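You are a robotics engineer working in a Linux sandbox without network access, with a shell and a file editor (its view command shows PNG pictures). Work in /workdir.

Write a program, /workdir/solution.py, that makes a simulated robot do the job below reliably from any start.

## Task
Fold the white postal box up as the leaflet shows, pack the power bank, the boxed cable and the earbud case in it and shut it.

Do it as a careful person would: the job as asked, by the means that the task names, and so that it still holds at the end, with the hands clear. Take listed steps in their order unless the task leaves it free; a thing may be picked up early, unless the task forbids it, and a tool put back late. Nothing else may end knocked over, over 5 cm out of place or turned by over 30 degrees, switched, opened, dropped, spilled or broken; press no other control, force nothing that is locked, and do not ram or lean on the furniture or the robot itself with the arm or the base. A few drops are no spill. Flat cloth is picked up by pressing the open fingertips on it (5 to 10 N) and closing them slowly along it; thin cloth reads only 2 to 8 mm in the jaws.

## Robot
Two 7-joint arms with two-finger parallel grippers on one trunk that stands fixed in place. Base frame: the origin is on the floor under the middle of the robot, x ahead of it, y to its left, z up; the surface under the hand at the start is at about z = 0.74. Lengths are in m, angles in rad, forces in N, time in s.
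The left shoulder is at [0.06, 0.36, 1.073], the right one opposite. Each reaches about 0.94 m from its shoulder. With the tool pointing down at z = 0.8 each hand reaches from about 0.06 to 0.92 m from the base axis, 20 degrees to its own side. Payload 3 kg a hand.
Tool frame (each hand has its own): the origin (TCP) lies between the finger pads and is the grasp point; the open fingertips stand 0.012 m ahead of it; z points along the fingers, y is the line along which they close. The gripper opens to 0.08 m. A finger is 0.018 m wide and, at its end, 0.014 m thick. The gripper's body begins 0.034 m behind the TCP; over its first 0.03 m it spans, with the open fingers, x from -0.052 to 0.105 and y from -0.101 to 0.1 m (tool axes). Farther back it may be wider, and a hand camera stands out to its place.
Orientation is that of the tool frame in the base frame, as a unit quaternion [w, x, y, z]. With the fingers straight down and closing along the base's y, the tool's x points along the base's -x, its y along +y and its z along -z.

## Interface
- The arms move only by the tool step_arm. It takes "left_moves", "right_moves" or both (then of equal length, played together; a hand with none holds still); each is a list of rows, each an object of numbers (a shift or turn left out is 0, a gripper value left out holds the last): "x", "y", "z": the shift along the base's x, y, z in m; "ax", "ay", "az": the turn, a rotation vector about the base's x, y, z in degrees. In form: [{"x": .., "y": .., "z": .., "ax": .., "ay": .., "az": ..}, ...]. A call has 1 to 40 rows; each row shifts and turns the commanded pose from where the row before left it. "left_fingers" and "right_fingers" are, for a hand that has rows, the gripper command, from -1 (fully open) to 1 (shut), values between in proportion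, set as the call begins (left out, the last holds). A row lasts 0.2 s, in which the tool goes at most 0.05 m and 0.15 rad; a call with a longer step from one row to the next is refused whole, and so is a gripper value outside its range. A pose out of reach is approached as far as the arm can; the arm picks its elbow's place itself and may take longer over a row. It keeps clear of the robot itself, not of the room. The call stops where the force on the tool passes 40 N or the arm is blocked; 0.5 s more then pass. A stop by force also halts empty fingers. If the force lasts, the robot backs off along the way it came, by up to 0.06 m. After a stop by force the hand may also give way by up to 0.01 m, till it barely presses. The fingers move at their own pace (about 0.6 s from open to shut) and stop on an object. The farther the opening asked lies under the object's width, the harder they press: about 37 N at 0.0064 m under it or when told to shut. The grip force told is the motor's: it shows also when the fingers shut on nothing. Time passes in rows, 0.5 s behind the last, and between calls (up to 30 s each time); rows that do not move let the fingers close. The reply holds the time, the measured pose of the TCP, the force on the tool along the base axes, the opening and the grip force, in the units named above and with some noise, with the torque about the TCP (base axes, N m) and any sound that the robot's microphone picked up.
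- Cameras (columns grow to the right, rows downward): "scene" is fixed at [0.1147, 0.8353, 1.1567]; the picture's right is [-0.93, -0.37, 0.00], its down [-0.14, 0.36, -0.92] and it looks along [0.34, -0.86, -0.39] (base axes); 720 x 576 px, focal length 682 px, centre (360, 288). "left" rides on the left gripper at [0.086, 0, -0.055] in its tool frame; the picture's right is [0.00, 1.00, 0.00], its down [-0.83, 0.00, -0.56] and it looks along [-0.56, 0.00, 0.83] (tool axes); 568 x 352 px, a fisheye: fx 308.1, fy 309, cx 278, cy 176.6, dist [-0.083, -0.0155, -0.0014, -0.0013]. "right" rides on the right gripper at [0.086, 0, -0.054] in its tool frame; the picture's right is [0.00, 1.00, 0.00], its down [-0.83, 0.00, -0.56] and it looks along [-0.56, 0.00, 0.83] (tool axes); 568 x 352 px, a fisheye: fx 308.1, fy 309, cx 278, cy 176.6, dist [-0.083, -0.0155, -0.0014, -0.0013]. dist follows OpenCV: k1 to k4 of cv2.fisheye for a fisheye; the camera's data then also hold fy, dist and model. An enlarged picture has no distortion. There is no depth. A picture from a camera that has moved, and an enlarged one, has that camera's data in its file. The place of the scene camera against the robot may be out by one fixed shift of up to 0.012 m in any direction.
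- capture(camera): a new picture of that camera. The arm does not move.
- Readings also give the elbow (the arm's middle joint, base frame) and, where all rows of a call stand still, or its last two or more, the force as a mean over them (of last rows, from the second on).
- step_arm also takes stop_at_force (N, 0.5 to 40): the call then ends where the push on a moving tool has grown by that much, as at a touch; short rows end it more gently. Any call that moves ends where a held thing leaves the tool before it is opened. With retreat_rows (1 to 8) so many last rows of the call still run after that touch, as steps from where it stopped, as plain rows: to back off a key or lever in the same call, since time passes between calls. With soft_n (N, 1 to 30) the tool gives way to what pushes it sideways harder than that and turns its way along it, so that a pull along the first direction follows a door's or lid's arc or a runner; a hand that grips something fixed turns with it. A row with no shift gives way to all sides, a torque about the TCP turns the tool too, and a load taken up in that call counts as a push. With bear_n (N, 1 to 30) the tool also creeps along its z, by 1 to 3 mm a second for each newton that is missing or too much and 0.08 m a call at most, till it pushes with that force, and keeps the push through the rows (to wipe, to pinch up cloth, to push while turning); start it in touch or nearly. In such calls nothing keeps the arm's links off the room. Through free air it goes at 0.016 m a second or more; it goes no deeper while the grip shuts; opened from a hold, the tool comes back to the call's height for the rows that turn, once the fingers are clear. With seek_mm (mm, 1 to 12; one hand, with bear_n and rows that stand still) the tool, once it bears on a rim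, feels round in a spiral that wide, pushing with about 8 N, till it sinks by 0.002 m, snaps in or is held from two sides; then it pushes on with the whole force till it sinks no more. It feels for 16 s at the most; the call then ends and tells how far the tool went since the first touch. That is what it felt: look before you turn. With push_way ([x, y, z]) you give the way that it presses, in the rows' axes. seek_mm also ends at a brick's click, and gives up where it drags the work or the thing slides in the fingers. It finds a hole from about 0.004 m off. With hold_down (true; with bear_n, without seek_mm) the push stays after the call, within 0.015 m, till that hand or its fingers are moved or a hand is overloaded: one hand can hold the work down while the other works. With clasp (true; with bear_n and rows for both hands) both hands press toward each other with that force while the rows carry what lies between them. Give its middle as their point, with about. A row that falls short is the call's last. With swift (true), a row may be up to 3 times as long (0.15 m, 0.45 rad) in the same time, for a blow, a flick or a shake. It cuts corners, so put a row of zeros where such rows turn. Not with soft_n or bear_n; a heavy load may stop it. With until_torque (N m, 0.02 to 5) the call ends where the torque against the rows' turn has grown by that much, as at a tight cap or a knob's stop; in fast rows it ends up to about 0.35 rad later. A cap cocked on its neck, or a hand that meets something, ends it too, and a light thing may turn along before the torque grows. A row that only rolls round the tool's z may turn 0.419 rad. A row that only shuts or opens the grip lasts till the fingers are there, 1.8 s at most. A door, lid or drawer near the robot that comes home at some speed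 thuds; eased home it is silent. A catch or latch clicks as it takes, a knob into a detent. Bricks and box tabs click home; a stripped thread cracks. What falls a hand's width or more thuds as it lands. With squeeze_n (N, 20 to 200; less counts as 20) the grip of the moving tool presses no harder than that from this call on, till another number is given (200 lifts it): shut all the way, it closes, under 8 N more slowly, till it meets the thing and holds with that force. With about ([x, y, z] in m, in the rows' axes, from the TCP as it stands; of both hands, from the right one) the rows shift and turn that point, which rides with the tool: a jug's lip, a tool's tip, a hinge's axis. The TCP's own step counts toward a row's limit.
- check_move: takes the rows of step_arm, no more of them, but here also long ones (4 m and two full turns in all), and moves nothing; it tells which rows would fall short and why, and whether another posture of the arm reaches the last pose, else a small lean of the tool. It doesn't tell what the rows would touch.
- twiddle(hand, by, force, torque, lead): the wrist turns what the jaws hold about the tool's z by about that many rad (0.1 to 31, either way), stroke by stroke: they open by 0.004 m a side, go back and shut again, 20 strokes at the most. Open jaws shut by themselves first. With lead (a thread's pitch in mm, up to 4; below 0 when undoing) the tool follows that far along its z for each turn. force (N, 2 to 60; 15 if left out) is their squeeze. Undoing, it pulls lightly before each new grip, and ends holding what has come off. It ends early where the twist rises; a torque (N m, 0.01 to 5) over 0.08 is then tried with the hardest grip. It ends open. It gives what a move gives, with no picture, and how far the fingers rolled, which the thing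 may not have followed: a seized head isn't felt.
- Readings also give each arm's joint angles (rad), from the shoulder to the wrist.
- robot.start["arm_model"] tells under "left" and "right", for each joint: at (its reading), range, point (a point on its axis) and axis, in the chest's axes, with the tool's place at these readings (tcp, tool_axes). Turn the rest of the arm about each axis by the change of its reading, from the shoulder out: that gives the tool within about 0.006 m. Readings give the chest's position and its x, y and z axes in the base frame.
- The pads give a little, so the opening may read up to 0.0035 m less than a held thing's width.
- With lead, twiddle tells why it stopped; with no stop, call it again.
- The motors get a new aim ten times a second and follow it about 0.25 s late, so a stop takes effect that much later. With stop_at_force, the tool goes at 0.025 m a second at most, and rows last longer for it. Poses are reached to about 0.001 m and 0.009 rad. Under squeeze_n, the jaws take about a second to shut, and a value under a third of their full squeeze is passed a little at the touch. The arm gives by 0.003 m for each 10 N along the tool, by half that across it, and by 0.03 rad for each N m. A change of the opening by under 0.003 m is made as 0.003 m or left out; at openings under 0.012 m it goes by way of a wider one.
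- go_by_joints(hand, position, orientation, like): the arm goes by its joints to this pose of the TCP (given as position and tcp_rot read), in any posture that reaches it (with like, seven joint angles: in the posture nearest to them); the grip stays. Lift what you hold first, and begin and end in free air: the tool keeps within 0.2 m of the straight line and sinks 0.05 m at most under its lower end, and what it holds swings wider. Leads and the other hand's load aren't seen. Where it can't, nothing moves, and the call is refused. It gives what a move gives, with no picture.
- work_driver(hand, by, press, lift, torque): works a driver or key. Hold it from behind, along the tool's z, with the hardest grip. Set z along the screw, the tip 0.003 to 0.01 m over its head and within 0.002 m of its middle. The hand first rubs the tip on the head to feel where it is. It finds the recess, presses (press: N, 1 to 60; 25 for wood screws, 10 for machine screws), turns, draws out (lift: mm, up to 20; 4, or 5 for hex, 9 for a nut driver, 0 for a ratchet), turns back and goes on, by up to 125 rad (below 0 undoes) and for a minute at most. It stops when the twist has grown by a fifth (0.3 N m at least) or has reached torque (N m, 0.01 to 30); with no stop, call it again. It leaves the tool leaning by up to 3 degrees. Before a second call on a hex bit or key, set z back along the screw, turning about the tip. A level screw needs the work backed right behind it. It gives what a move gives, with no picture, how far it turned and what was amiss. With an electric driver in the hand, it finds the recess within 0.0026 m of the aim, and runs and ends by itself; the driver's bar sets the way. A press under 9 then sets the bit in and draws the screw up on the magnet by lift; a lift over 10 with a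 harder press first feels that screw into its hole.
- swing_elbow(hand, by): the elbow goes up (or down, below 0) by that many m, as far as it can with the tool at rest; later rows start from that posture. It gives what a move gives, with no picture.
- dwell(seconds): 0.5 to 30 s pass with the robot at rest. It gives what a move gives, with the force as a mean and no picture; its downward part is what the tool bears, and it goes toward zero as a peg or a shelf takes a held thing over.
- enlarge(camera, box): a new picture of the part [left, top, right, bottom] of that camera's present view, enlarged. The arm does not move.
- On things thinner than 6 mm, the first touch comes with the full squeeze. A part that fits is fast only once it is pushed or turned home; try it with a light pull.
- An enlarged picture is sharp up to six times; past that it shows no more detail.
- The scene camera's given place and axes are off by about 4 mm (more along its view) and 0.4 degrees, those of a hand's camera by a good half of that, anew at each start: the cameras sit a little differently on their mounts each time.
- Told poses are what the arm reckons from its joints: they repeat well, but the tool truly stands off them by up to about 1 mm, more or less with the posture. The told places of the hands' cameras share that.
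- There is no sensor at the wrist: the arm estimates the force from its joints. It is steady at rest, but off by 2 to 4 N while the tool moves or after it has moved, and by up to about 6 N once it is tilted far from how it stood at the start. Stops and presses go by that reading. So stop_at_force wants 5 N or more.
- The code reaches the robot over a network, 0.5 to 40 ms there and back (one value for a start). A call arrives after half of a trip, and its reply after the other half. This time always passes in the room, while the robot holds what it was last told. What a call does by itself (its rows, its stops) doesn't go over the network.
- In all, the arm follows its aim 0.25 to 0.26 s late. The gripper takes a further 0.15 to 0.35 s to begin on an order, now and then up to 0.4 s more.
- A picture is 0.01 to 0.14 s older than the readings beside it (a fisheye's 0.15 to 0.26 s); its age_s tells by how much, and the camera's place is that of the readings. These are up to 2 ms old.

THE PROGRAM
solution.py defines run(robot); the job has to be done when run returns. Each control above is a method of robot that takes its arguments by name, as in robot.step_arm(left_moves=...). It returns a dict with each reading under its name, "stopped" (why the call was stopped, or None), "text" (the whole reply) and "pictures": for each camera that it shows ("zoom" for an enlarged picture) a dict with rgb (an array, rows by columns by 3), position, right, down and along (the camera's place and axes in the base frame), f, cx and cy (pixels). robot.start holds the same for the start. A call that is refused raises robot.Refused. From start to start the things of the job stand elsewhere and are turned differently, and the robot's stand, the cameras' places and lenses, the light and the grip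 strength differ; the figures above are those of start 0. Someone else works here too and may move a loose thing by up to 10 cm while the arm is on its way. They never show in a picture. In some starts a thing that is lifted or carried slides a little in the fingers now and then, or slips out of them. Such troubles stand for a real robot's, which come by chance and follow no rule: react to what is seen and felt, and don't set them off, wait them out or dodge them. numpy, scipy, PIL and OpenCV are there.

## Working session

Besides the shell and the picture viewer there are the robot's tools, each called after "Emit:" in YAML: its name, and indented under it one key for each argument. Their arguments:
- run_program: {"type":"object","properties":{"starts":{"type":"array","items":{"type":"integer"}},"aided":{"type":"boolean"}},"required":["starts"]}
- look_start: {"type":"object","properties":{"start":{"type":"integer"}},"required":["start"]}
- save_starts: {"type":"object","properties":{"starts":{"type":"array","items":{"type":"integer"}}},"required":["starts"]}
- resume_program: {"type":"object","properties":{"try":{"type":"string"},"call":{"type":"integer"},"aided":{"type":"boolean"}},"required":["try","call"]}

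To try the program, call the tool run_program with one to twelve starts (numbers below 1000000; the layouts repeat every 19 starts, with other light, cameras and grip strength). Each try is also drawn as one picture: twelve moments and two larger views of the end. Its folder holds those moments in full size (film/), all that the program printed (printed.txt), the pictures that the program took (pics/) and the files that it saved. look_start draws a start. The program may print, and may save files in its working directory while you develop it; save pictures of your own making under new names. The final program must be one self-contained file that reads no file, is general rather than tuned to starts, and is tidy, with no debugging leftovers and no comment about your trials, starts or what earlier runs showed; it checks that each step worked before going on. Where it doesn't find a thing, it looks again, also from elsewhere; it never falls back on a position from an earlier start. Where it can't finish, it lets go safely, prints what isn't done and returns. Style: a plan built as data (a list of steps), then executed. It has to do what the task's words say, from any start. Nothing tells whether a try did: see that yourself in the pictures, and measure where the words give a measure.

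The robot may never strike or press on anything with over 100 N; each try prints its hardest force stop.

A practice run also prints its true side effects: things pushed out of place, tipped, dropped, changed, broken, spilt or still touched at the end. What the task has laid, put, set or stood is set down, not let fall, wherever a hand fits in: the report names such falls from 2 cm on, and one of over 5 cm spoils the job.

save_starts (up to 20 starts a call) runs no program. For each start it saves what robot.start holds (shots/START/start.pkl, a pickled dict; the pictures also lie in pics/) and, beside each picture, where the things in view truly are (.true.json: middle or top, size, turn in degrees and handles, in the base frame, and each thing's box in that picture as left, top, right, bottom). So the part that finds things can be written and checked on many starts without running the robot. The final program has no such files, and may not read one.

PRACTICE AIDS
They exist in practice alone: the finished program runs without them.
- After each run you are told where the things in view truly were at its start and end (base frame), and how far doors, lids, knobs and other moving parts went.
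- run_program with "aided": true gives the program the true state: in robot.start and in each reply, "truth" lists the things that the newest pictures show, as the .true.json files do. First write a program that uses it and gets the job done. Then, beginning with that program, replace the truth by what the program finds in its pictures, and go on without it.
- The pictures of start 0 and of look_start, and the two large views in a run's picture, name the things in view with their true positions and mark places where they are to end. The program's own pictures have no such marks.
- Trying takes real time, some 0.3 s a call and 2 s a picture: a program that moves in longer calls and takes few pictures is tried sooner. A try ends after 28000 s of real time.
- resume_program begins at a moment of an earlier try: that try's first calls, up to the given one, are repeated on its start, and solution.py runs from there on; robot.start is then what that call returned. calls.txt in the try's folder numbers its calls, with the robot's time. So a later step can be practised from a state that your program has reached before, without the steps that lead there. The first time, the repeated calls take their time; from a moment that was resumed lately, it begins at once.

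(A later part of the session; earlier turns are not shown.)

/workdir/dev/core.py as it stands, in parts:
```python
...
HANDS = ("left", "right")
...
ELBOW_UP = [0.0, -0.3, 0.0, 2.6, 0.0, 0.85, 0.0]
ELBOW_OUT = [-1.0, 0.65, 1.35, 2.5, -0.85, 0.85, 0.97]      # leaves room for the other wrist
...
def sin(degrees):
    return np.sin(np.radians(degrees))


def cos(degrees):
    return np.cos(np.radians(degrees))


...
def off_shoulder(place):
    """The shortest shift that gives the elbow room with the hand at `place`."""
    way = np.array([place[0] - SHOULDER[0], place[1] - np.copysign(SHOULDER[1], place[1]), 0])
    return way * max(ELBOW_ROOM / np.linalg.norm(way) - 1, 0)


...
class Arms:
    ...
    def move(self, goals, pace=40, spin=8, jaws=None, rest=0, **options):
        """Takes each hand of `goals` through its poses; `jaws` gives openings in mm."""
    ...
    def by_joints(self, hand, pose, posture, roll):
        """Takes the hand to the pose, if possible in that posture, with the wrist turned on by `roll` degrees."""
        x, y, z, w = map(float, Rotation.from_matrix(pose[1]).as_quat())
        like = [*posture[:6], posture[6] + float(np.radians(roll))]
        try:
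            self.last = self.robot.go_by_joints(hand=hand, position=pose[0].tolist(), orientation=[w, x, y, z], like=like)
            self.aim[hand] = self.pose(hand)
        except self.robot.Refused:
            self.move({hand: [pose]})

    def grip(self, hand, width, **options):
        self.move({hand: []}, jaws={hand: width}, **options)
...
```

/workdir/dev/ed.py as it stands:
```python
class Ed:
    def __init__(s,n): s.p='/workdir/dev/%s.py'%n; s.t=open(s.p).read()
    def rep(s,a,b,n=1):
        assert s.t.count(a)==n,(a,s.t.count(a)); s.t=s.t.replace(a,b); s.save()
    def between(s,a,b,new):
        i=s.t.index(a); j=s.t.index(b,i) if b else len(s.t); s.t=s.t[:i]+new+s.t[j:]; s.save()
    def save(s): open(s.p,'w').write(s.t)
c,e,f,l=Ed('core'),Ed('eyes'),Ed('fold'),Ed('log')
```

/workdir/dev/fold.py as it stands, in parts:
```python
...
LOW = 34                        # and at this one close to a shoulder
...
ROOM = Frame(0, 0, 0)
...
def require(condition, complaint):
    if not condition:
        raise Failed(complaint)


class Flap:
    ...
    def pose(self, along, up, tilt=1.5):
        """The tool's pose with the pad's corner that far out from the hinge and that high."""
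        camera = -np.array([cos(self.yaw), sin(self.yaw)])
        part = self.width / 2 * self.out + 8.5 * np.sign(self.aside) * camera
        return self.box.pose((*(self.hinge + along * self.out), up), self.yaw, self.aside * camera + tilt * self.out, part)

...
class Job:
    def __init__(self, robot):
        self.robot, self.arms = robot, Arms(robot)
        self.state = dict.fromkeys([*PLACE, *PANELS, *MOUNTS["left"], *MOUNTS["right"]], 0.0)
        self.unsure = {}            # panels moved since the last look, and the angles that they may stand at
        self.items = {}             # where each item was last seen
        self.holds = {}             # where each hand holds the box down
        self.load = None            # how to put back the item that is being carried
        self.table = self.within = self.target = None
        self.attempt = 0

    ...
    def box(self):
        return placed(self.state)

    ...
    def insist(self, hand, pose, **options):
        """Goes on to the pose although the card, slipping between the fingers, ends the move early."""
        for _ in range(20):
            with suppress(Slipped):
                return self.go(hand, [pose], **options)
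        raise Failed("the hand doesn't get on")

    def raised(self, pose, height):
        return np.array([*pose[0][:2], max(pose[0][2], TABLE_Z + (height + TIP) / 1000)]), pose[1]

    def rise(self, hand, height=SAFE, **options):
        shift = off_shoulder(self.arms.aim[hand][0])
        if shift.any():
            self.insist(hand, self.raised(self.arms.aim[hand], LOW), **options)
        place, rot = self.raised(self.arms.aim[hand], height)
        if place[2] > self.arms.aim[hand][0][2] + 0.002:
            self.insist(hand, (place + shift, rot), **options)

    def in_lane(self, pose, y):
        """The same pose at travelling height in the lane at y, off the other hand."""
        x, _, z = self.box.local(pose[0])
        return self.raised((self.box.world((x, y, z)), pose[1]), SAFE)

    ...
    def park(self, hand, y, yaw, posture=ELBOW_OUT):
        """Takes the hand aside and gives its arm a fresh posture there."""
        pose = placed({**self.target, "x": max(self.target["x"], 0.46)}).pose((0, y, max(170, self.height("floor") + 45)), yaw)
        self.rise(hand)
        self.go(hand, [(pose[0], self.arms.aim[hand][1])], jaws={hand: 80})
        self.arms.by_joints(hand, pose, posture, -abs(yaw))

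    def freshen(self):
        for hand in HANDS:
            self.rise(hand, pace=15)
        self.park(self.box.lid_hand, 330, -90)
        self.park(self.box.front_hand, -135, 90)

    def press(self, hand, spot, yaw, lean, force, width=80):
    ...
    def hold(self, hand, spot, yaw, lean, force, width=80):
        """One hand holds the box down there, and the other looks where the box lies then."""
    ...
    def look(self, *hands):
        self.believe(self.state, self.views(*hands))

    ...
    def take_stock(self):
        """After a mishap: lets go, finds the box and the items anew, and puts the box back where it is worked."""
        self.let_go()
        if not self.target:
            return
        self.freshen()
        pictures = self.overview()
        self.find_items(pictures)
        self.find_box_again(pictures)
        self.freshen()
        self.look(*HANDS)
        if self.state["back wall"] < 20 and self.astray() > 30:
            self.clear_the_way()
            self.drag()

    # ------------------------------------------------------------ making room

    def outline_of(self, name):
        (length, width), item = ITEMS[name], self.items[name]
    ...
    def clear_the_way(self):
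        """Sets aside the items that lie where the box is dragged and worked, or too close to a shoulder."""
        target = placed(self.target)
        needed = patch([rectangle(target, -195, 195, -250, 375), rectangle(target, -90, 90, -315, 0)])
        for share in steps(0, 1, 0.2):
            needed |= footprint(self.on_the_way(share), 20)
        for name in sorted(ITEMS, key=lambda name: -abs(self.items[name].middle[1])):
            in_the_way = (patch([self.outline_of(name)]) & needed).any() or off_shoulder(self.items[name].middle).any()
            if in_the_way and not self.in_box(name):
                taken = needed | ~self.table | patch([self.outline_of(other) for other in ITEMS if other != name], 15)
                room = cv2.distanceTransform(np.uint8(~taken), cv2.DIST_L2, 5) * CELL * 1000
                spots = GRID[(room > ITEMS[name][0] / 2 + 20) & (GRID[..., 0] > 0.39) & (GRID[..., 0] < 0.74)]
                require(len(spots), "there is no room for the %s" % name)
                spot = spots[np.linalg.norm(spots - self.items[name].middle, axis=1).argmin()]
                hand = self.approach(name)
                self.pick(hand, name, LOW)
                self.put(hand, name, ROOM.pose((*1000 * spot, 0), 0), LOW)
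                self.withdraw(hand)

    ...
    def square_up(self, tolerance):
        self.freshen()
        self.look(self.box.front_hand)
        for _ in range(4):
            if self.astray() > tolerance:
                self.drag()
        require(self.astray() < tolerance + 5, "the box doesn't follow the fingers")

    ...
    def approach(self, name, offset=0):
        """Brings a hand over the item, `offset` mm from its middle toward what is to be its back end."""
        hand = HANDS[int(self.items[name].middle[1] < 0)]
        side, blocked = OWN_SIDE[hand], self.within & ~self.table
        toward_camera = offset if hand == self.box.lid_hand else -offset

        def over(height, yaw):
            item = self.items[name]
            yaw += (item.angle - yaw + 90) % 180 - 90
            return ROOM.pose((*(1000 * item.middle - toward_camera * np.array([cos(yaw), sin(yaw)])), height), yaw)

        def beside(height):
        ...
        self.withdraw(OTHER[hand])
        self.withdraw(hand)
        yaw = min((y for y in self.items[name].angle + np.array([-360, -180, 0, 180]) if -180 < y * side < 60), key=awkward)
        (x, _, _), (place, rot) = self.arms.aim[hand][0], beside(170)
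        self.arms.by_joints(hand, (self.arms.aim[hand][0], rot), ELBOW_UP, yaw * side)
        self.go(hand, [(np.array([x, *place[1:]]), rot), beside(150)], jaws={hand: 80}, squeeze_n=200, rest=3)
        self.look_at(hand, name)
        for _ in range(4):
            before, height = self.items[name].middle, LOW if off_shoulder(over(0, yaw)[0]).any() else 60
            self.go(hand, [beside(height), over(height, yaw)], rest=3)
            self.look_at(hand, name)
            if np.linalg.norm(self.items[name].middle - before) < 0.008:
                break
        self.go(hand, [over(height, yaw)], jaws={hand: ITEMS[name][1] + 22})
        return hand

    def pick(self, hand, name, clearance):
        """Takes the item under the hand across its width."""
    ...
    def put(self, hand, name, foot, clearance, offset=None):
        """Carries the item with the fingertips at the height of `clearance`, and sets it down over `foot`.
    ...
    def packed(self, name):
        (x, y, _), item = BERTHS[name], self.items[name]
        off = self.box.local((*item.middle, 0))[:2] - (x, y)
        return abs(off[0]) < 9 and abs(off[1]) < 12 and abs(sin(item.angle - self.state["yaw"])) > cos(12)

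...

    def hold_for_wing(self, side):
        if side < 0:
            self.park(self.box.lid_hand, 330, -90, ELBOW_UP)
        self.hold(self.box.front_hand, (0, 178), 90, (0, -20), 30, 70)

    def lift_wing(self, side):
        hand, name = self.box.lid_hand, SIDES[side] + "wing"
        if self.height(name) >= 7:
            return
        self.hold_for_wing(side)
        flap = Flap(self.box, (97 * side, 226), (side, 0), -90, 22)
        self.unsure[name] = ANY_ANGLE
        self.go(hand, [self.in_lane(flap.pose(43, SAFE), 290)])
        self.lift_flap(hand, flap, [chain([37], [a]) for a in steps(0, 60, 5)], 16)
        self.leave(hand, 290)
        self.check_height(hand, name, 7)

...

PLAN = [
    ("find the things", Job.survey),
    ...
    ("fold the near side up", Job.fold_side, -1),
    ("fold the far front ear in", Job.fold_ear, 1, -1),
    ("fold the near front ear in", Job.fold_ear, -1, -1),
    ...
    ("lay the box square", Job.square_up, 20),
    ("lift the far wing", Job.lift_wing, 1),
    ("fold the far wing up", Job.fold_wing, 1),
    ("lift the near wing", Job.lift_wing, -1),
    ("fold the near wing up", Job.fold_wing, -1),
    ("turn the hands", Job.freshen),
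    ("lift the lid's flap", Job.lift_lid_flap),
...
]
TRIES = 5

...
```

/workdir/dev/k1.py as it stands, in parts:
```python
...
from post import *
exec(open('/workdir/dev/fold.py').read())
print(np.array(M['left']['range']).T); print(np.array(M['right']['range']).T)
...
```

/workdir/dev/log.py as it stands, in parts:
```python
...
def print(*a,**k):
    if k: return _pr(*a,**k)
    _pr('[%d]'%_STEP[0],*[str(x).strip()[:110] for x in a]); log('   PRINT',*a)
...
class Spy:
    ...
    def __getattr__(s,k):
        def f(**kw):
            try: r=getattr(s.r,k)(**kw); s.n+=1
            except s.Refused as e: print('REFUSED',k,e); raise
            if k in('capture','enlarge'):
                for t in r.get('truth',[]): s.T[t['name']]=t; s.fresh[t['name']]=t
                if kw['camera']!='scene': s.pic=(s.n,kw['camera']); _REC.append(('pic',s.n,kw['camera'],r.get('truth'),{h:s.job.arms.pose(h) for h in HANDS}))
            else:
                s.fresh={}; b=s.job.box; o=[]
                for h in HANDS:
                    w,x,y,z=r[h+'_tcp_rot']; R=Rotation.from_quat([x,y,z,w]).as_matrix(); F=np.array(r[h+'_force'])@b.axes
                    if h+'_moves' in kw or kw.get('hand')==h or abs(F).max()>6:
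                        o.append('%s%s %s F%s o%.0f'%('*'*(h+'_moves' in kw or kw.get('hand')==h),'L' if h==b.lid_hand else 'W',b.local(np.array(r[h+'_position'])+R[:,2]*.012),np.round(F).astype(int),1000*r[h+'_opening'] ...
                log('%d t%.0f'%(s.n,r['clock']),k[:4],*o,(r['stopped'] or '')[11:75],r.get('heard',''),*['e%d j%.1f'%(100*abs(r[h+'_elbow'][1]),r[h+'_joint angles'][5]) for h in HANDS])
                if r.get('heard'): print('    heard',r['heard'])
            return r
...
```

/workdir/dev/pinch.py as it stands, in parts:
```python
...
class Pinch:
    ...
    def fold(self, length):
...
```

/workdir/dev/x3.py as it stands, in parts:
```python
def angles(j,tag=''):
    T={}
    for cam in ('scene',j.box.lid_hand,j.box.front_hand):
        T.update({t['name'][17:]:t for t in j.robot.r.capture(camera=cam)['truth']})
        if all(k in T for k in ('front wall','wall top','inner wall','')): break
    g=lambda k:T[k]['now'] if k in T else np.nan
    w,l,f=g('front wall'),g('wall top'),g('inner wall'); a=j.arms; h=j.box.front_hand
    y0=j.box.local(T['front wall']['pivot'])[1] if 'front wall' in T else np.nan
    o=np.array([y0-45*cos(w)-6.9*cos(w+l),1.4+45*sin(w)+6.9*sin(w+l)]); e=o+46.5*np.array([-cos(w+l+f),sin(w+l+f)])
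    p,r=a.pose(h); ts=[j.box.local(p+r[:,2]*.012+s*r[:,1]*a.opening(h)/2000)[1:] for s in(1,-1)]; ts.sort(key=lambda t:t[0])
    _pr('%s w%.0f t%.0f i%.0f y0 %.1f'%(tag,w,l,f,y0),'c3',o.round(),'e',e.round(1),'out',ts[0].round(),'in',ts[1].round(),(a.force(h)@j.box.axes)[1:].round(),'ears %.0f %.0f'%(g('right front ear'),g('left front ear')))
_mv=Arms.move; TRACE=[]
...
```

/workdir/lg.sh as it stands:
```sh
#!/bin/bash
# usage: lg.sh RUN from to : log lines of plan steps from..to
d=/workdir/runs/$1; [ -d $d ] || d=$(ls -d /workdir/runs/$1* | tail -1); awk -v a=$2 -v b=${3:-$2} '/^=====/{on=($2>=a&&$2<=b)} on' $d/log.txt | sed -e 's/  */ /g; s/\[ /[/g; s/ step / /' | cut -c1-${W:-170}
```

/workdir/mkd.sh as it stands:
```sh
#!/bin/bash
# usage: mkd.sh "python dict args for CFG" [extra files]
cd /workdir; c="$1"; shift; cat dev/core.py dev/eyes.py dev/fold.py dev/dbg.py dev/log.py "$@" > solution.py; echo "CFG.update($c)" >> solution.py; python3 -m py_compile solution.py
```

Emit:
resume_program:
  try: "108_start14"
  call: 356
  aided: true

```text
start 14: the program ran to its end; ended at 577 s after 47 calls; force stops 1, the hardest at 41 N; side effects: none; picture: runs/110_start14/film.png
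truly, at the start (base frame, m): white postal box middle [0.479, -0.002, 0.741], turned 21.0 degrees; power bank middle [0.619, 0.498, 0.75], turned -115.0 degrees; white postal box inside top [0.479, 0.0, 0.743], turned 21.0 degrees; boxed cable middle [0.415, -0.268, 0.75], turned -88.0 degrees; earbud case middle [0.592, -0.249, 0.75], turned -175.0 degrees; white postal box right lid wing middle [0.514, 0.223, 0.741], turned to 0.0 degrees (shut 90.0, open 0.0); white postal box right back ear middle [0.559, 0.136, 0.741], turned to 0.0 degrees (shut 90.0, open 0.0); white postal box inner wall middle [0.534, -0.142, 0.741], turned to -0.0 degrees (shut 90.0, open 0.0); box leaflet middle [0.866, 0.166, 0.873], turned -100.0 degrees; white postal box wall top middle [0.525, -0.118, 0.741], turned to -0.0 degrees (shut 90.0, open 0.0); white postal box right side middle [0.595, 0.044, 0.741], turned to 0.0 degrees (shut 90.0, open 0.0); white postal box front wall middle [0.515, -0.094, 0.741], turned to -0.0 degrees (shut 90.0, open 0.0); white postal box right front ear middle [0.632, -0.051, 0.741], turned to -0.0 degrees (shut 90.0, open 0.0); white postal box lid middle [0.409, 0.178, 0.741], turned to -0.0 degrees (shut 90.0, open 0.0); white postal box back wall middle [0.443, 0.091, 0.741], turned to -0.0 degrees (shut 90.0, open 0.0); white postal box lid flap middle [0.376, 0.262, 0.741], turned to 0.0 degrees (shut 90.0, open 0.0)
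truly, at the end (base frame, m): white postal box middle [0.514, -0.051, 0.742], turned 1.0 degrees; power bank middle [0.619, 0.498, 0.75], turned -115.0 degrees; white postal box inside top [0.513, -0.049, 0.743], turned 1.0 degrees; boxed cable middle [0.414, -0.441, 0.75], turned -179.0 degrees; earbud case middle [0.656, -0.361, 0.75], turned -180.0 degrees; white postal box lid middle [0.509, 0.143, 0.741], turned to 0.0 degrees (shut 90.0, open 0.0); white postal box lid flap middle [0.506, 0.232, 0.742], turned to 0.0 degrees (shut 90.0, open 0.0); white postal box back wall middle [0.511, 0.049, 0.742], turned to -0.0 degrees (shut 90.0, open 0.0); white postal box left lid wing middle [0.394, 0.143, 0.742], turned to 0.0 degrees (shut 90.0, open 0.0); white postal box right lid wing middle [0.623, 0.148, 0.742], turned to 0.0 degrees (shut 90.0, open 0.0); white postal box wall top middle [0.515, -0.124, 0.787], turned to 79.2 degrees (shut 90.0, open 0.0); white postal box right back ear middle [0.619, 0.05, 0.764], turned to -13.1 degrees (shut 90.0, open 0.0); white postal box left back ear middle [0.395, 0.04, 0.764], turned to -35.1 degrees (shut 90.0, open 0.0); white postal box front wall middle [0.515, -0.127, 0.764], turned to 89.5 degrees (shut 90.0, open 0.0); white postal box inner wall middle [0.515, -0.12, 0.766], turned to 99.7 degrees (shut 90.0, open 0.0); white postal box right front ear middle [0.589, -0.122, 0.765], turned to 89.6 degrees (shut 90.0, open 0.0)
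truly, parts that move: white postal box right lid wing turns from 90 (shut) to 0 (open) degrees: 0 at the start, 0 to 0 on the way, 0 at the end; white postal box right back ear turns from 90 (shut) to 0 (open) degrees: 0 at the start, -27.9 to 0 on the way, -13.1 at the end; white postal box inner wall turns from 90 (shut) to 0 (open) degrees: -0 at the start, -0 to 110.4 on the way, 99.7 at the end; white postal box wall top turns from 90 (shut) to 0 (open) degrees: -0 at the start, -0 to 97.6 on the way, 79.2 at the end; white postal box right side turns from 90 (shut) to 0 (open) degrees: 0 at the start, 0 to 146.4 on the way, 88.8 at the end; white postal box front wall turns from 90 (shut) to 0 (open) degrees: -0 at the start, -0.3 to 91.9 on the way, 89.5 at the end; white postal box right front ear turns from 90 (shut) to 0 (open) degrees: -0 at the start, -27.9 to 158.5 on the way, 89.6 at the end; white postal box lid turns from 90 (shut) to 0 (open) degrees: -0 at the start, -0.3 to 0.1 on the way, 0 at the end
363 w35 t1 i18 y0 -77.0 c3 [-120.   31.] e [-146.6   69. ] out [-210.   70.] in [-176.   95.] [-2.  2.] ears 92 90
364 w35 t1 i18 y0 -77.0 c3 [-120.   31.] e [-146.6   69. ] out [-186.   14.] in [-151.   38.] [-1.  1.] ears 92 90
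365 w90 t3 i20 y0 -76.0 c3 [-76.  53.] e [-58.3  96.3] out [-113.   47.] in [-79.  71.] [-4.  1.] ears 92 90
366 w92 t17 i34 y0 -76.0 c3 [-72.  53.] e [-35.8  81.5] out [-100.   41.] in [-67.  64.] [-14.   6.] ears 106 119
367 w92 t25 i36 y0 -75.1 c3 [-70.  53.] e [-29.2  73.9] out [-94.  36.] in [-60.  60.] [-9.  8.] ears 107 123
368 w92 t43 i36 y0 -75.1 c3 [-69.  51.] e [-23.1  58.7] out [-81.  33.] in [-47.  57.] [-5.  4.] ears 103 115
369 w77 t47 i40 y0 -75.1 c3 [-81.  51.] e [-36.5  63.7] out [-88.  39.] in [-60.  59.] [0. 7.] ears 93 90
370 w75 t70 i41 y0 -75.1 c3 [-81.  49.] e [-34.7  43.4] out [-85.  31.] in [-58.  48.] [0. 7.] ears 92 90
371 w83 t82 i41 y0 -75.1 c3 [-74.  48.] e [-32.  27.] out [-81.  25.] in [-53.  39.] [-1.  7.] ears 92 90
373 w88 t97 i42 y0 -76.1 c3 [-71.  46.] e [-38.9  11.8] out [-78.  21.] in [-49.  25.] [-1.  4.] ears 90 90
374 w89 t98 i56 y0 -74.1 c3 [-68.  46.] e [-46.8   4.4] out [-79.  19.] in [-50.  14.] [-1.  5.] ears 90 90
375 w89 t94 i64 y0 -76.0 c3 [-70.  46.] e [-52.2   2.9] out [-81.  18.] in [-55.  14.] [2. 3.] ears 90 90
376 w91 t77 i89 y0 -78.1 c3 [-71.  48.] e [-59.8   2.7] out [-82.  19.] in [-62.  15.] [-0.  5.] ears 92 92
377 w90 t70 i110 y0 -76.1 c3 [-69.  49.] e [-69.6   2.2] out [-80.  18.] in [-68.  16.] [1. 1.] ears 90 90
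378 w90 t79 i102 y0 -78.1 c3 [-71.  48.] e [-71.7   1.2] out [-80.  15.] in [-70.  15.] [-0.  0.] ears 90 90
379 w90 t79 i102 y0 -78.0 c3 [-71.  48.] e [-71.6   1.2] out [-79.  15.] in [-70.  15.] [-1.  2.] ears 90 90
[11] heard click, click
380 w90 t79 i101 y0 -78.0 c3 [-71.  48.] e [-71.6   1.1] out [-79.  15.] in [-70.  15.] [-7. 33.] ears 90 90
381 w90 t79 i100 y0 -77.0 c3 [-71.  48.] e [-69.3   1.3] out [-104.   16.] in [-44.  14.] [-2.  0.] ears 90 90
382 w90 t79 i100 y0 -77.0 c3 [-71.  48.] e [-69.3   1.3] out [-135.  170.] in [-135.  171.] [-1.  1.] ears 90 nan

[11] END call 384 t=576
```

```bash
cd /workdir && W=175 ./lg.sh 108_start14 11 | grep -v ITEM | sed -n '59,72p'; W=175 ./lg.sh 108_start14 9 | grep -v ITEM | sed -n '8,34p'
```

```text
417 t630 *W [0.3 -75.3 14.7] F[1 -1 2] o9 row 4 (right hand): the held thing left the tool; the commanded e45 j0.6 e30 j0.5
418 t630 *W [0.5 -74.7 14.6] F[1 -3 7] o9 e45 j0.6 e30 j0.5
419 t632 *W [0.8 -74.1 14.6] F[-6 -7 30] o9 e45 j0.6 e30 j0.5
420 t633 *W [1.8 -73.4 14.1] F[1 0 3] o9 row 4 (right hand): the force on the tool passed its limit at 46 e45 j0.6 e30 j0.5
 PRINT the arm stopped: stopped in row 4 (right hand): the force on the tool passed its limit at 46 N (the readings are from after the stop); the commanded pose is now the mea
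421 t634 *L [-0.5 189.7 78.9] F[-2 1 1] o80 e45 j0.6 e30 j0.5
422 t635 *L [1. 229.3 79. ] F[-2 1 1] o80 e46 j0.6 e30 j0.5
423 t637 *W [1.7 -74.3 14.1] F[2 0 1] o80 e46 j0.6 e30 j0.5
424 t638 *W [1.4 -74.6 79.6] F[3 0 0] o80 e46 j0.6 e31 j0.6
425 t639 *W [-0.8 -114.5 79.9] F[2 0 0] o80 e46 j0.6 e32 j0.6
426 t640 *L [6.5 313.7 169.7] F[-2 1 0] o80 e50 j0.8 e32 j0.6
427 t641 go_b *L [7.9 314. 169.9] F[-2 1 1] o80 e51 j0.9 e32 j0.6
428 t642 *W [-14. -150.1 169.7] F[3 0 0] o80 e51 j0.9 e33 j0.8
429 t645 go_b *W [-12.7 -150.2 170. ] F[1 0 -2] o80 e51 j0.9 e48 j0.9
253 t394 *L [0.6 44.4 3.4] F[-1 -2 28] o80 e34 j0.6 e29 j0.7
 LOOK (254, 'right') [0. 0.5 -0. ] fbear=-38/-13 | x 0.5132 y -0.0591 yaw 0.83
 AGREE [178.7 45830. 37. ]
256 t398 L [0.7 43.9 3.4] F[-1 -2 27] o80 *W [27.4 -145.8 86.2] F[3 -2 1] o60 e34 j0.6 e18 j0.1
257 t399 L [0.7 43.9 3.4] F[-1 -2 27] o80 *W [27.6 -145.1 13.7] F[1 -1 1] o60 e34 j0.6 e12 j0.3
258 t401 L [0.6 43.9 3.4] F[-1 -1 28] o80 *W [27.3 -143.9 5.5] F[0 -1 5] o60 e34 j0.6 e8 j0.4
259 t401 L [0.6 43.9 3.4] F[-1 -1 28] o80 *W [26.9 -144.1 6.8] F[0 -1 1] o60 e34 j0.6 e8 j0.4
260 t403 L [0.6 44. 3.4] F[-1 -1 28] o80 *W [27.6 -138.8 7.3] F[1 -1 2] o60 e34 j0.6 e5 j0.6
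261 t404 L [0.6 44. 3.4] F[-1 -1 28] o80 *W [27.5 -138.9 6.8] F[2 -1 6] o60 e34 j0.6 e5 j0.6
262 t405 L [0.6 44. 3.4] F[-1 -1 28] o80 *W [27.5 -138.9 6.6] F[2 -1 8] o60 e34 j0.6 e5 j0.6
263 t405 L [0.6 44. 3.4] F[-1 -2 28] o80 *W [27.5 -139. 6.3] F[2 0 14] o60 e34 j0.6 e5 j0.6
264 t406 L [0.6 44. 3.4] F[-1 -1 28] o80 *W [27.5 -139. 6.4] F[2 0 10] o60 e34 j0.6 e5 j0.6
265 t407 L [0.6 44. 3.4] F[-1 -1 28] o80 *W [27.8 -138.2 6.5] F[1 -6 9] o60 e34 j0.6 e4 j0.6
266 t408 L [0.5 44.1 3.4] F[-1 -1 28] o80 *W [27.6 -135.1 6.8] F[2 -7 8] o61 e34 j0.6 e4 j0.7
267 t409 L [0.5 44.2 3.4] F[-1 -1 28] o80 *W [27.4 -132.1 6.8] F[2 -7 9] o61 e34 j0.6 e3 j0.7
268 t410 L [0.5 44.2 3.4] F[-1 -1 28] o80 *W [27.7 -129.5 6.5] F[1 -9 11] o61 e34 j0.6 e3 j0.8
269 t411 L [0.5 44.3 3.4] F[-1 0 28] o80 *W [27.8 -125. 6.8] F[1 -7 9] o61 e34 j0.6 e3 j0.8
270 t414 L [0.4 44.3 3.4] F[-2 0 28] o80 *W [27.8 -103.9 34. ] F[4 0 1] o60 e34 j0.6 e3 j1.0
271 t416 L [0.4 44.3 3.4] F[-2 0 29] o80 *W [27.9 -146.2 30.5] F[3 0 1] o60 e34 j0.6 e3 j0.9
272 t416 L [0.4 44.3 3.4] F[-2 0 29] o80 *W [28.2 -146.3 14.5] F[1 -1 2] o60 e34 j0.6 e3 j0.9
273 t418 L [0.4 44.4 3.4] F[-2 0 29] o80 *W [27.9 -144.8 5.4] F[2 -2 5] o60 e34 j0.6 e3 j0.9
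274 t418 L [0.4 44.4 3.4] F[-2 0 28] o80 *W [27.4 -145. 6.7] F[2 -2 2] o60 e34 j0.6 e3 j0.9
275 t419 L [0.4 44.4 3.4] F[-2 0 29] o80 *W [27.6 -139.6 6.9] F[2 -3 5] o60 e34 j0.6 e3 j0.9
276 t420 L [0.4 44.4 3.4] F[-2 0 28] o80 *W [27.6 -139.6 6.6] F[3 -2 7] o60 e34 j0.6 e3 j0.9
277 t421 L [0.4 44.4 3.4] F[-1 0 28] o80 *W [27.7 -139.6 6.4] F[0 -2 10] o60 e34 j0.6 e3 j0.9
278 t422 L [0.4 44.4 3.4] F[-1 -1 28] o80 *W [27.8 -139.6 6.5] F[2 -1 14] o60 e34 j0.6 e3 j0.9
279 t422 L [0.4 44.4 3.4] F[-1 0 28] o80 *W [27.8 -139.6 6.5] F[2 -1 12] o60 e34 j0.6 e3 j0.9
```

```bash
cd /workdir && W=175 ./lg.sh 108_start14 9 | grep -v ITEM | sed -n '35,100p' | grep -B7 -A2 "passed" | head -12;  W=175 ./lg.sh 102_start6 9 | grep -B7 "passed" | head -9; cat dev/kin.py | head -60
```

```text
293 t438 L [0.3 44.7 3.5] F[-2 0 28] o80 *W [28.2 -140.9 5.8] F[0 -5 6] o60 e34 j0.6 e3 j0.9
294 t438 L [0.3 44.7 3.5] F[-2 0 28] o80 *W [28.2 -141. 5.7] F[0 -5 8] o60 e34 j0.6 e3 j0.9
295 t439 L [0.3 44.7 3.5] F[-2 1 29] o80 *W [28.2 -140.8 5.7] F[2 -10 8] o60 e34 j0.6 e3 j0.9
296 t440 L [0.3 44.9 3.5] F[-2 1 29] o80 *W [28.5 -140.1 5.6] F[1 -15 8] o61 e34 j0.6 e3 j0.9
297 t441 L [0.2 45.6 3.5] F[-3 4 30] o80 *W [28.6 -138.8 5.8] F[3 -20 7] o61 e34 j0.6 e3 j0.9
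298 t442 L [0.2 46.2 3.3] F[-3 6 30] o80 *W [28.7 -138.1 5.8] F[4 -21 7] o61 e34 j0.6 e3 j0.9
299 t443 L [0.2 46.5 3.3] F[-4 6 30] o80 *W [28.8 -137.8 5.8] F[4 -22 7] o61 e34 j0.6 e3 j0.9
300 t444 *W [29.5 -136. 6. ] F[2 0 4] o60 row 2 (left hand): the force on the tool passed its limit at 41 e34 j0.7 e3 j0.9
 PRINT the arm stopped: stopped in row 2 (left hand): the force on the tool passed its limit at 41 N (the readings are from after the stop); the commanded pose is now the meas
301 t445 *W [29.5 -136. 6. ] F[3 -1 3] o80 e34 j0.6 e3 j0.9
302 t446 *W [29.1 -136.1 81. ] F[2 -2 0] o80 e34 j0.6 e3 j1.0
335 t464 *W [26.3 -143. 5.9] F[-2 -5 7] o60 L [0.3 45.3 3.5] F[0 1 28] o80 j6 0.4 0.9
336 t465 *W [26.3 -143. 5.9] F[-2 -5 7] o60 L [0.3 45.3 3.5] F[0 1 28] o80 j6 0.4 0.9
337 t466 *W [26.4 -143. 5.7] F[-3 -3 10] o60 L [0.3 45.3 3.5] F[0 1 28] o80 j6 0.4 0.9
338 t467 *W [26.4 -142.5 5.7] F[-3 -9 11] o59 L [0.3 45.3 3.5] F[0 1 28] o80 j6 0.5 0.9
339 t468 *W [26.4 -141.6 6.2] F[-4 -13 10] o60 L [0.3 45.3 3.5] F[0 2 28] o80 j6 0.5 0.9
340 t469 *W [26.7 -141. 6.2] F[-1 -17 10] o60 L [0.3 45.4 3.5] F[0 2 28] o80 j6 0.6 0.9
341 t470 *W [26.8 -140.5 6.3] F[-3 -19 10] o61 L [0.3 45.6 3.5] F[0 3 28] o80 j6 0.6 0.9
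342 t471 *W [26.9 -138.8 7. ] F[-2 0 2] o60 stopped in row 3 (right hand): the force on the tool passed its limit at 40 N (the readings are from after the stop); the commanded
 PRINT the arm stopped: stopped in row 3 (right hand): the force on the tool passed its limit at 40 N (the readings are from after the stop); the commanded pose is now the mea
import pickle,numpy as np
from scipy.spatial.transform import Rotation as R
from scipy.optimize import least_squares
M=pickle.load(open('/workdir/runs/013_start18/log.pkl','rb'))[0]
CH=np.array([0,0,1.073])
def fk(h,q):
    m=M[h]; Rm=np.eye(3); t=np.zeros(3); pts=[];axs=[]
    for i in range(7):
        p=np.array(m['point'][i]); a=np.array(m['axis'][i]); a=a/np.linalg.norm(a)
        pts.append(Rm@p+t+CH); axs.append(Rm@a)
        r=R.from_rotvec(a*(q[i]-m['at'][i])).as_matrix()
        t=Rm@(p-r@p)+t; Rm=Rm@r
    return np.array(pts),np.array(axs),Rm@np.array(m['tcp'])+t+CH,Rm@np.array(m['tool_axes']).T
def ik(h,pose,like,w=0.02):
    like=np.array(like,float); lo,hi=np.array(M[h]['range']).T
    def f(q,w):
        _,_,p,r=fk(h,q)
        return np.r_[(p-pose[0])*5,R.from_matrix(r@pose[1].T).as_rotvec(),w*(q-like)]
    s=least_squares(f,np.clip(like,lo+1e-3,hi-1e-3),bounds=(lo,hi),args=(w,))
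    like=s.x; s=least_squares(f,s.x,bounds=(lo,hi),args=(0.002,))
    return s.x,np.linalg.norm(s.fun[:6])
def seg(a,b,c,d):
    s=np.linspace(0,1,25)[:,None]; P=a+(b-a)*s; Q=c+(d-c)*s
    return np.linalg.norm(P[:,None]-Q[None],axis=2).min()
def segs(h,q):
    pts,axs,p,r=fk(h,q); z=r[:,2]
    top=p-0.207*z
    return dict(fore=(pts[3],pts[4]),w6=(pts[4]-0.03*axs[5],pts[4]+0.03*axs[5]),l7=(top-0.03*z,p-0.11*z),hand=(p-0.065*z-0.07*r[:,1],p-0.065*z+0.07*r[:,1]))
def dists(ql,qr):
    A=segs('left',ql);B=segs('right',qr)
    return {(a,b):seg(*A[a],*B[b]) for a in A for b in B}
if __name__=='__main__':
    np.set_printoptions(precision=3,suppress=True,linewidth=200)
    log=pickle.load(open('/workdir/runs/013_start18/log.pkl','rb'))[1]
    for i,l in enumerate(log):
        if 'left' not in l['goal'] and len(l['goal']['right']) and l['goal']['right'][-1][0][1]>l['aim0']['right'][0][1]:
            d=dists(l['q']['left'],l['q']['right']); k=sorted(d,key=d.get)[:4]
            print(i,'guard' if any('reach' in e for e in l['extra']) else 'force','%2.0f'%np.linalg.norm(l['F']['right']),[(a+'-'+b,int(1000*d[a,b])) for a,b in k])
    q,e=ik('right',(np.array([.55,-.03,.76]),np.diag([-1.,1,-1])),[.5,.5,0,2,0,.7,0]);print(q,e)
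    d=dists([0.778,0.532,0.056,2.3,-0.087,0.309,-0.592],[0.897,0.597,-0.361,2.201,1.276,0.574,-2.189]);print([(a+'-'+b,int(1000*d[a,b])) for a,b in sorted(d,key=d.get)[:4]])
def swivel(h,q):
    pts,_,_,_=fk(h,q); u=pts[4]-pts[0]; u/=np.linalg.norm(u); e=pts[3]-pts[0]; e-=u*(e@u)
    up=np.array([0,0,1.])-u*u[2]; up/=np.linalg.norm(up); out=np.cross(up,u)*(1 if h=='left' else -1)
    return np.degrees(np.arctan2(e@out,e@up))
def iks(h,pose,sw,like):
    lo,hi=np.array(M[h]['range']).T
    def f(q):
        _,_,p,r=fk(h,q)
        return np.r_[(p-pose[0])*5,R.from_matrix(r@pose[1].T).as_rotvec(),0.1*np.radians(swivel(h,q)-sw)]
    s=least_squares(f,np.clip(like,lo+1e-3,hi-1e-3),bounds=(lo,hi))
    return s.x,np.linalg.norm(s.fun[:6])
RAD=dict(hand=42,l7=53,w6=55,fore=60)
def margin(ql,qr):
    d=dists(ql,qr); m={k:1000*v-RAD[k[0]]-RAD[k[1]] for k,v in d.items()}; k=min(m,key=m.get); return m[k],k
```

```bash
cd /workdir && cp dev/fold.py dev/fold_v7.py && cp dev/core.py dev/core_v7.py && cat > /tmp/e1.py <<'E'
exec(open('/workdir/dev/ed.py').read())
c.rep('''        try:
            self.last = self.robot.go_by_joints(hand=hand, position=pose[0].tolist(), orientation=[w, x, y, z], like=like)
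            self.aim[hand] = self.pose(hand)
        except self.robot.Refused:
            self.move({hand: [pose]})
''','''        for _ in range(2):
            with suppress(self.robot.Refused):
                self.last = self.robot.go_by_joints(hand=hand, position=pose[0].tolist(), orientation=[w, x, y, z], like=like)
                self.aim[hand] = self.pose(hand)
                return
            self.move({hand: [pose]})
''')
f.rep('''        self.table = self.within = self.target = None
''','''        self.postures = ELBOW_OUT, ELBOW_OUT        # of the arms at the lid's end and at the front
        self.table = self.within = self.target = None
''')
f.between('''        shift = off_shoulder(self.arms.aim[hand][0])''','''    def in_lane''','''        shift = off_shoulder(self.arms.aim[hand][0])
        if np.linalg.norm(shift) > 0.005:
            place, rot = self.raised(self.arms.aim[hand], LOW)
            self.insist(hand, (place, rot), **options)
            self.insist(hand, (place + shift, rot), **options)
        above = self.raised(self.arms.aim[hand], height)
        if above[0][2] > self.arms.aim[hand][0][2] + 0.002:
            self.insist(hand, above, **options)

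''')
f.rep('''    def freshen(self):
        for hand in HANDS:
            self.rise(hand, pace=15)
        self.park(self.box.lid_hand, 330, -90)
        self.park(self.box.front_hand, -135, 90)
''','''    def freshen(self, *postures):
        self.postures = postures or self.postures
        for hand in HANDS:
            self.rise(hand, pace=15)
        self.park(self.box.lid_hand, 330, -90, self.postures[0])
        self.park(self.box.front_hand, -135, 90, self.postures[1])
''')
f.rep('''    def hold_for_wing(self, side):
        if side < 0:
            self.park(self.box.lid_hand, 330, -90, ELBOW_UP)
        self.hold(self.box.front_hand, (0, 178), 90, (0, -20), 30, 70)

''','')
f.rep('self.hold_for_wing(side)','self.hold(self.box.front_hand, (0, 178), 90, (0, -20), 30, 70)',2)
f.rep('''    ("fold the far front ear in"''','''    ("raise the elbow at the front", Job.freshen, ELBOW_OUT, ELBOW_UP),
    ("fold the far front ear in"''')
f.rep('''    ("lift the far wing"''','''    ("turn both elbows out", Job.freshen, ELBOW_OUT, ELBOW_OUT),
    ("lift the far wing"''')
f.rep('''    ("lift the near wing"''','''    ("raise the elbow at the lid", Job.freshen, ELBOW_UP, ELBOW_OUT),
    ("lift the near wing"''')
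f.rep('''("turn the hands", Job.freshen),''','''("turn both elbows out again", Job.freshen, ELBOW_OUT, ELBOW_OUT),''')
# leaning grasp near a shoulder
f.rep('''                hand = self.approach(name)
                self.pick(hand, name, LOW)
                self.put(hand, name, ROOM.pose((*1000 * spot, 0), 0), LOW)
''','''                hand, lean = self.approach(name)
                self.pick(hand, name, LOW)
                self.put(hand, name, ROOM.pose((*1000 * spot, 0), 0, (lean, 0)), LOW)
''')
f.rep('''        """Brings a hand over the item, `offset` mm from its middle toward what is to be its back end."""''',
'''        """Brings a hand over the item, `offset` mm from its middle toward what is to be its back end. Close to
        the shoulder the wrist leans away from it, along the item. Returns the hand and that lean."""''')
f.rep('''        def over(height, yaw):
            item = self.items[name]
            yaw += (item.angle - yaw + 90) % 180 - 90
            return ROOM.pose((*(1000 * item.middle - toward_camera * np.array([cos(yaw), sin(yaw)])), height), yaw)
''','''        def lean(yaw):
            return 20 * np.sign(off_shoulder(self.items[name].middle) @ (cos(yaw), sin(yaw), 0))

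        def over(height, yaw):
            item = self.items[name]
            yaw += (item.angle - yaw + 90) % 180 - 90
            along = np.array([cos(yaw), sin(yaw)])
            return ROOM.pose((*(1000 * item.middle - toward_camera * along), height), yaw, lean(yaw) * along)
''')
f.rep('''            before, height = self.items[name].middle, LOW if off_shoulder(over(0, yaw)[0]).any() else 60''','''            before, height = self.items[name].middle, LOW if lean(yaw) else 60''')
f.rep('''        return hand

    def pick''','''        return hand, lean(yaw)

    def pick''')
f.rep('''        self.look(self.box.front_hand)
        hand = self.approach(name, offset)
        if not self.packed(name):
''','''        self.clear_the_way()
        self.look(self.box.front_hand)
        hand, lean = self.approach(name, offset)
        require(not lean, "the %s lies too close to the shoulder" % name)
        if not self.packed(name):
''')
l.rep('''            try: r=getattr(s.r,k)(**kw); s.n+=1''','''            cmd={h:s.job.arms.aim[h][0]+sum(np.array([m['x'],m['y'],m['z']]) for m in kw[h+'_moves']) for h in HANDS if h+'_moves' in kw}
            if k=='go_by_joints': cmd={kw['hand']:np.array(kw['position'])}
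            try: r=getattr(s.r,k)(**kw); s.n+=1''')
l.rep('''np.round(F).astype(int),1000*r[h+'_opening']))''','''np.round(F).astype(int),1000*r[h+'_opening'])+(' d%s'%(1000*(r[h+'_position']-cmd[h])@b.axes) if h in cmd and abs(F).max()<4 and 1000*np.linalg.norm(r[h+'_position']-cmd[h])>1.5 else ''))''')
E
python3 /tmp/e1.py && sed -i "s/    _pr('%s w%.0f t%.0f/    log('   TR %s w%.0f t%.0f/; /^TRIES=1/d" dev/x3.py && grep -n "log('   TR" dev/x3.py | cut -c1-60; python3 - <<'E'
import re
s=open('/workdir/dev/fold.py').read(); p=s[s.index('PLAN = ['):s.index('TRIES = 5')]
for i,l in enumerate(re.findall(r'\("([^"]*)"',p)): print(i,l,end='; ')
E
./mkd.sh "last=14" dev/x3.py
```

```text
12:    log('   TR %s w%.0f t%.0f i%.0f y0 %.1f'%(tag,w,l,f,y
0 find the things; 1 make room for the work on the front; 2 lay the blank square; 3 lift the far side; 4 lift the near side; 5 fold the far side up; 6 fold the near side up; 7 raise the elbow at the front; 8 fold the far front ear in; 9 fold the near front ear in; 10 lift the front; 11 raise the front wall; 12 roll the inner wall in; 13 fold the far back ear in; 14 fold the near back ear in; 15 make room for the work on the lid; 16 lay the box square; 17 turn both elbows out; 18 lift the far wing; 19 fold the far wing up; 20 raise the elbow at the lid; 21 lift the near wing; 22 fold the near wing up; 23 turn both elbows out again; 24 lift the lid's flap; 25 fold the lid's flap up; 26 pack the ; 27 shut the lid; 
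```

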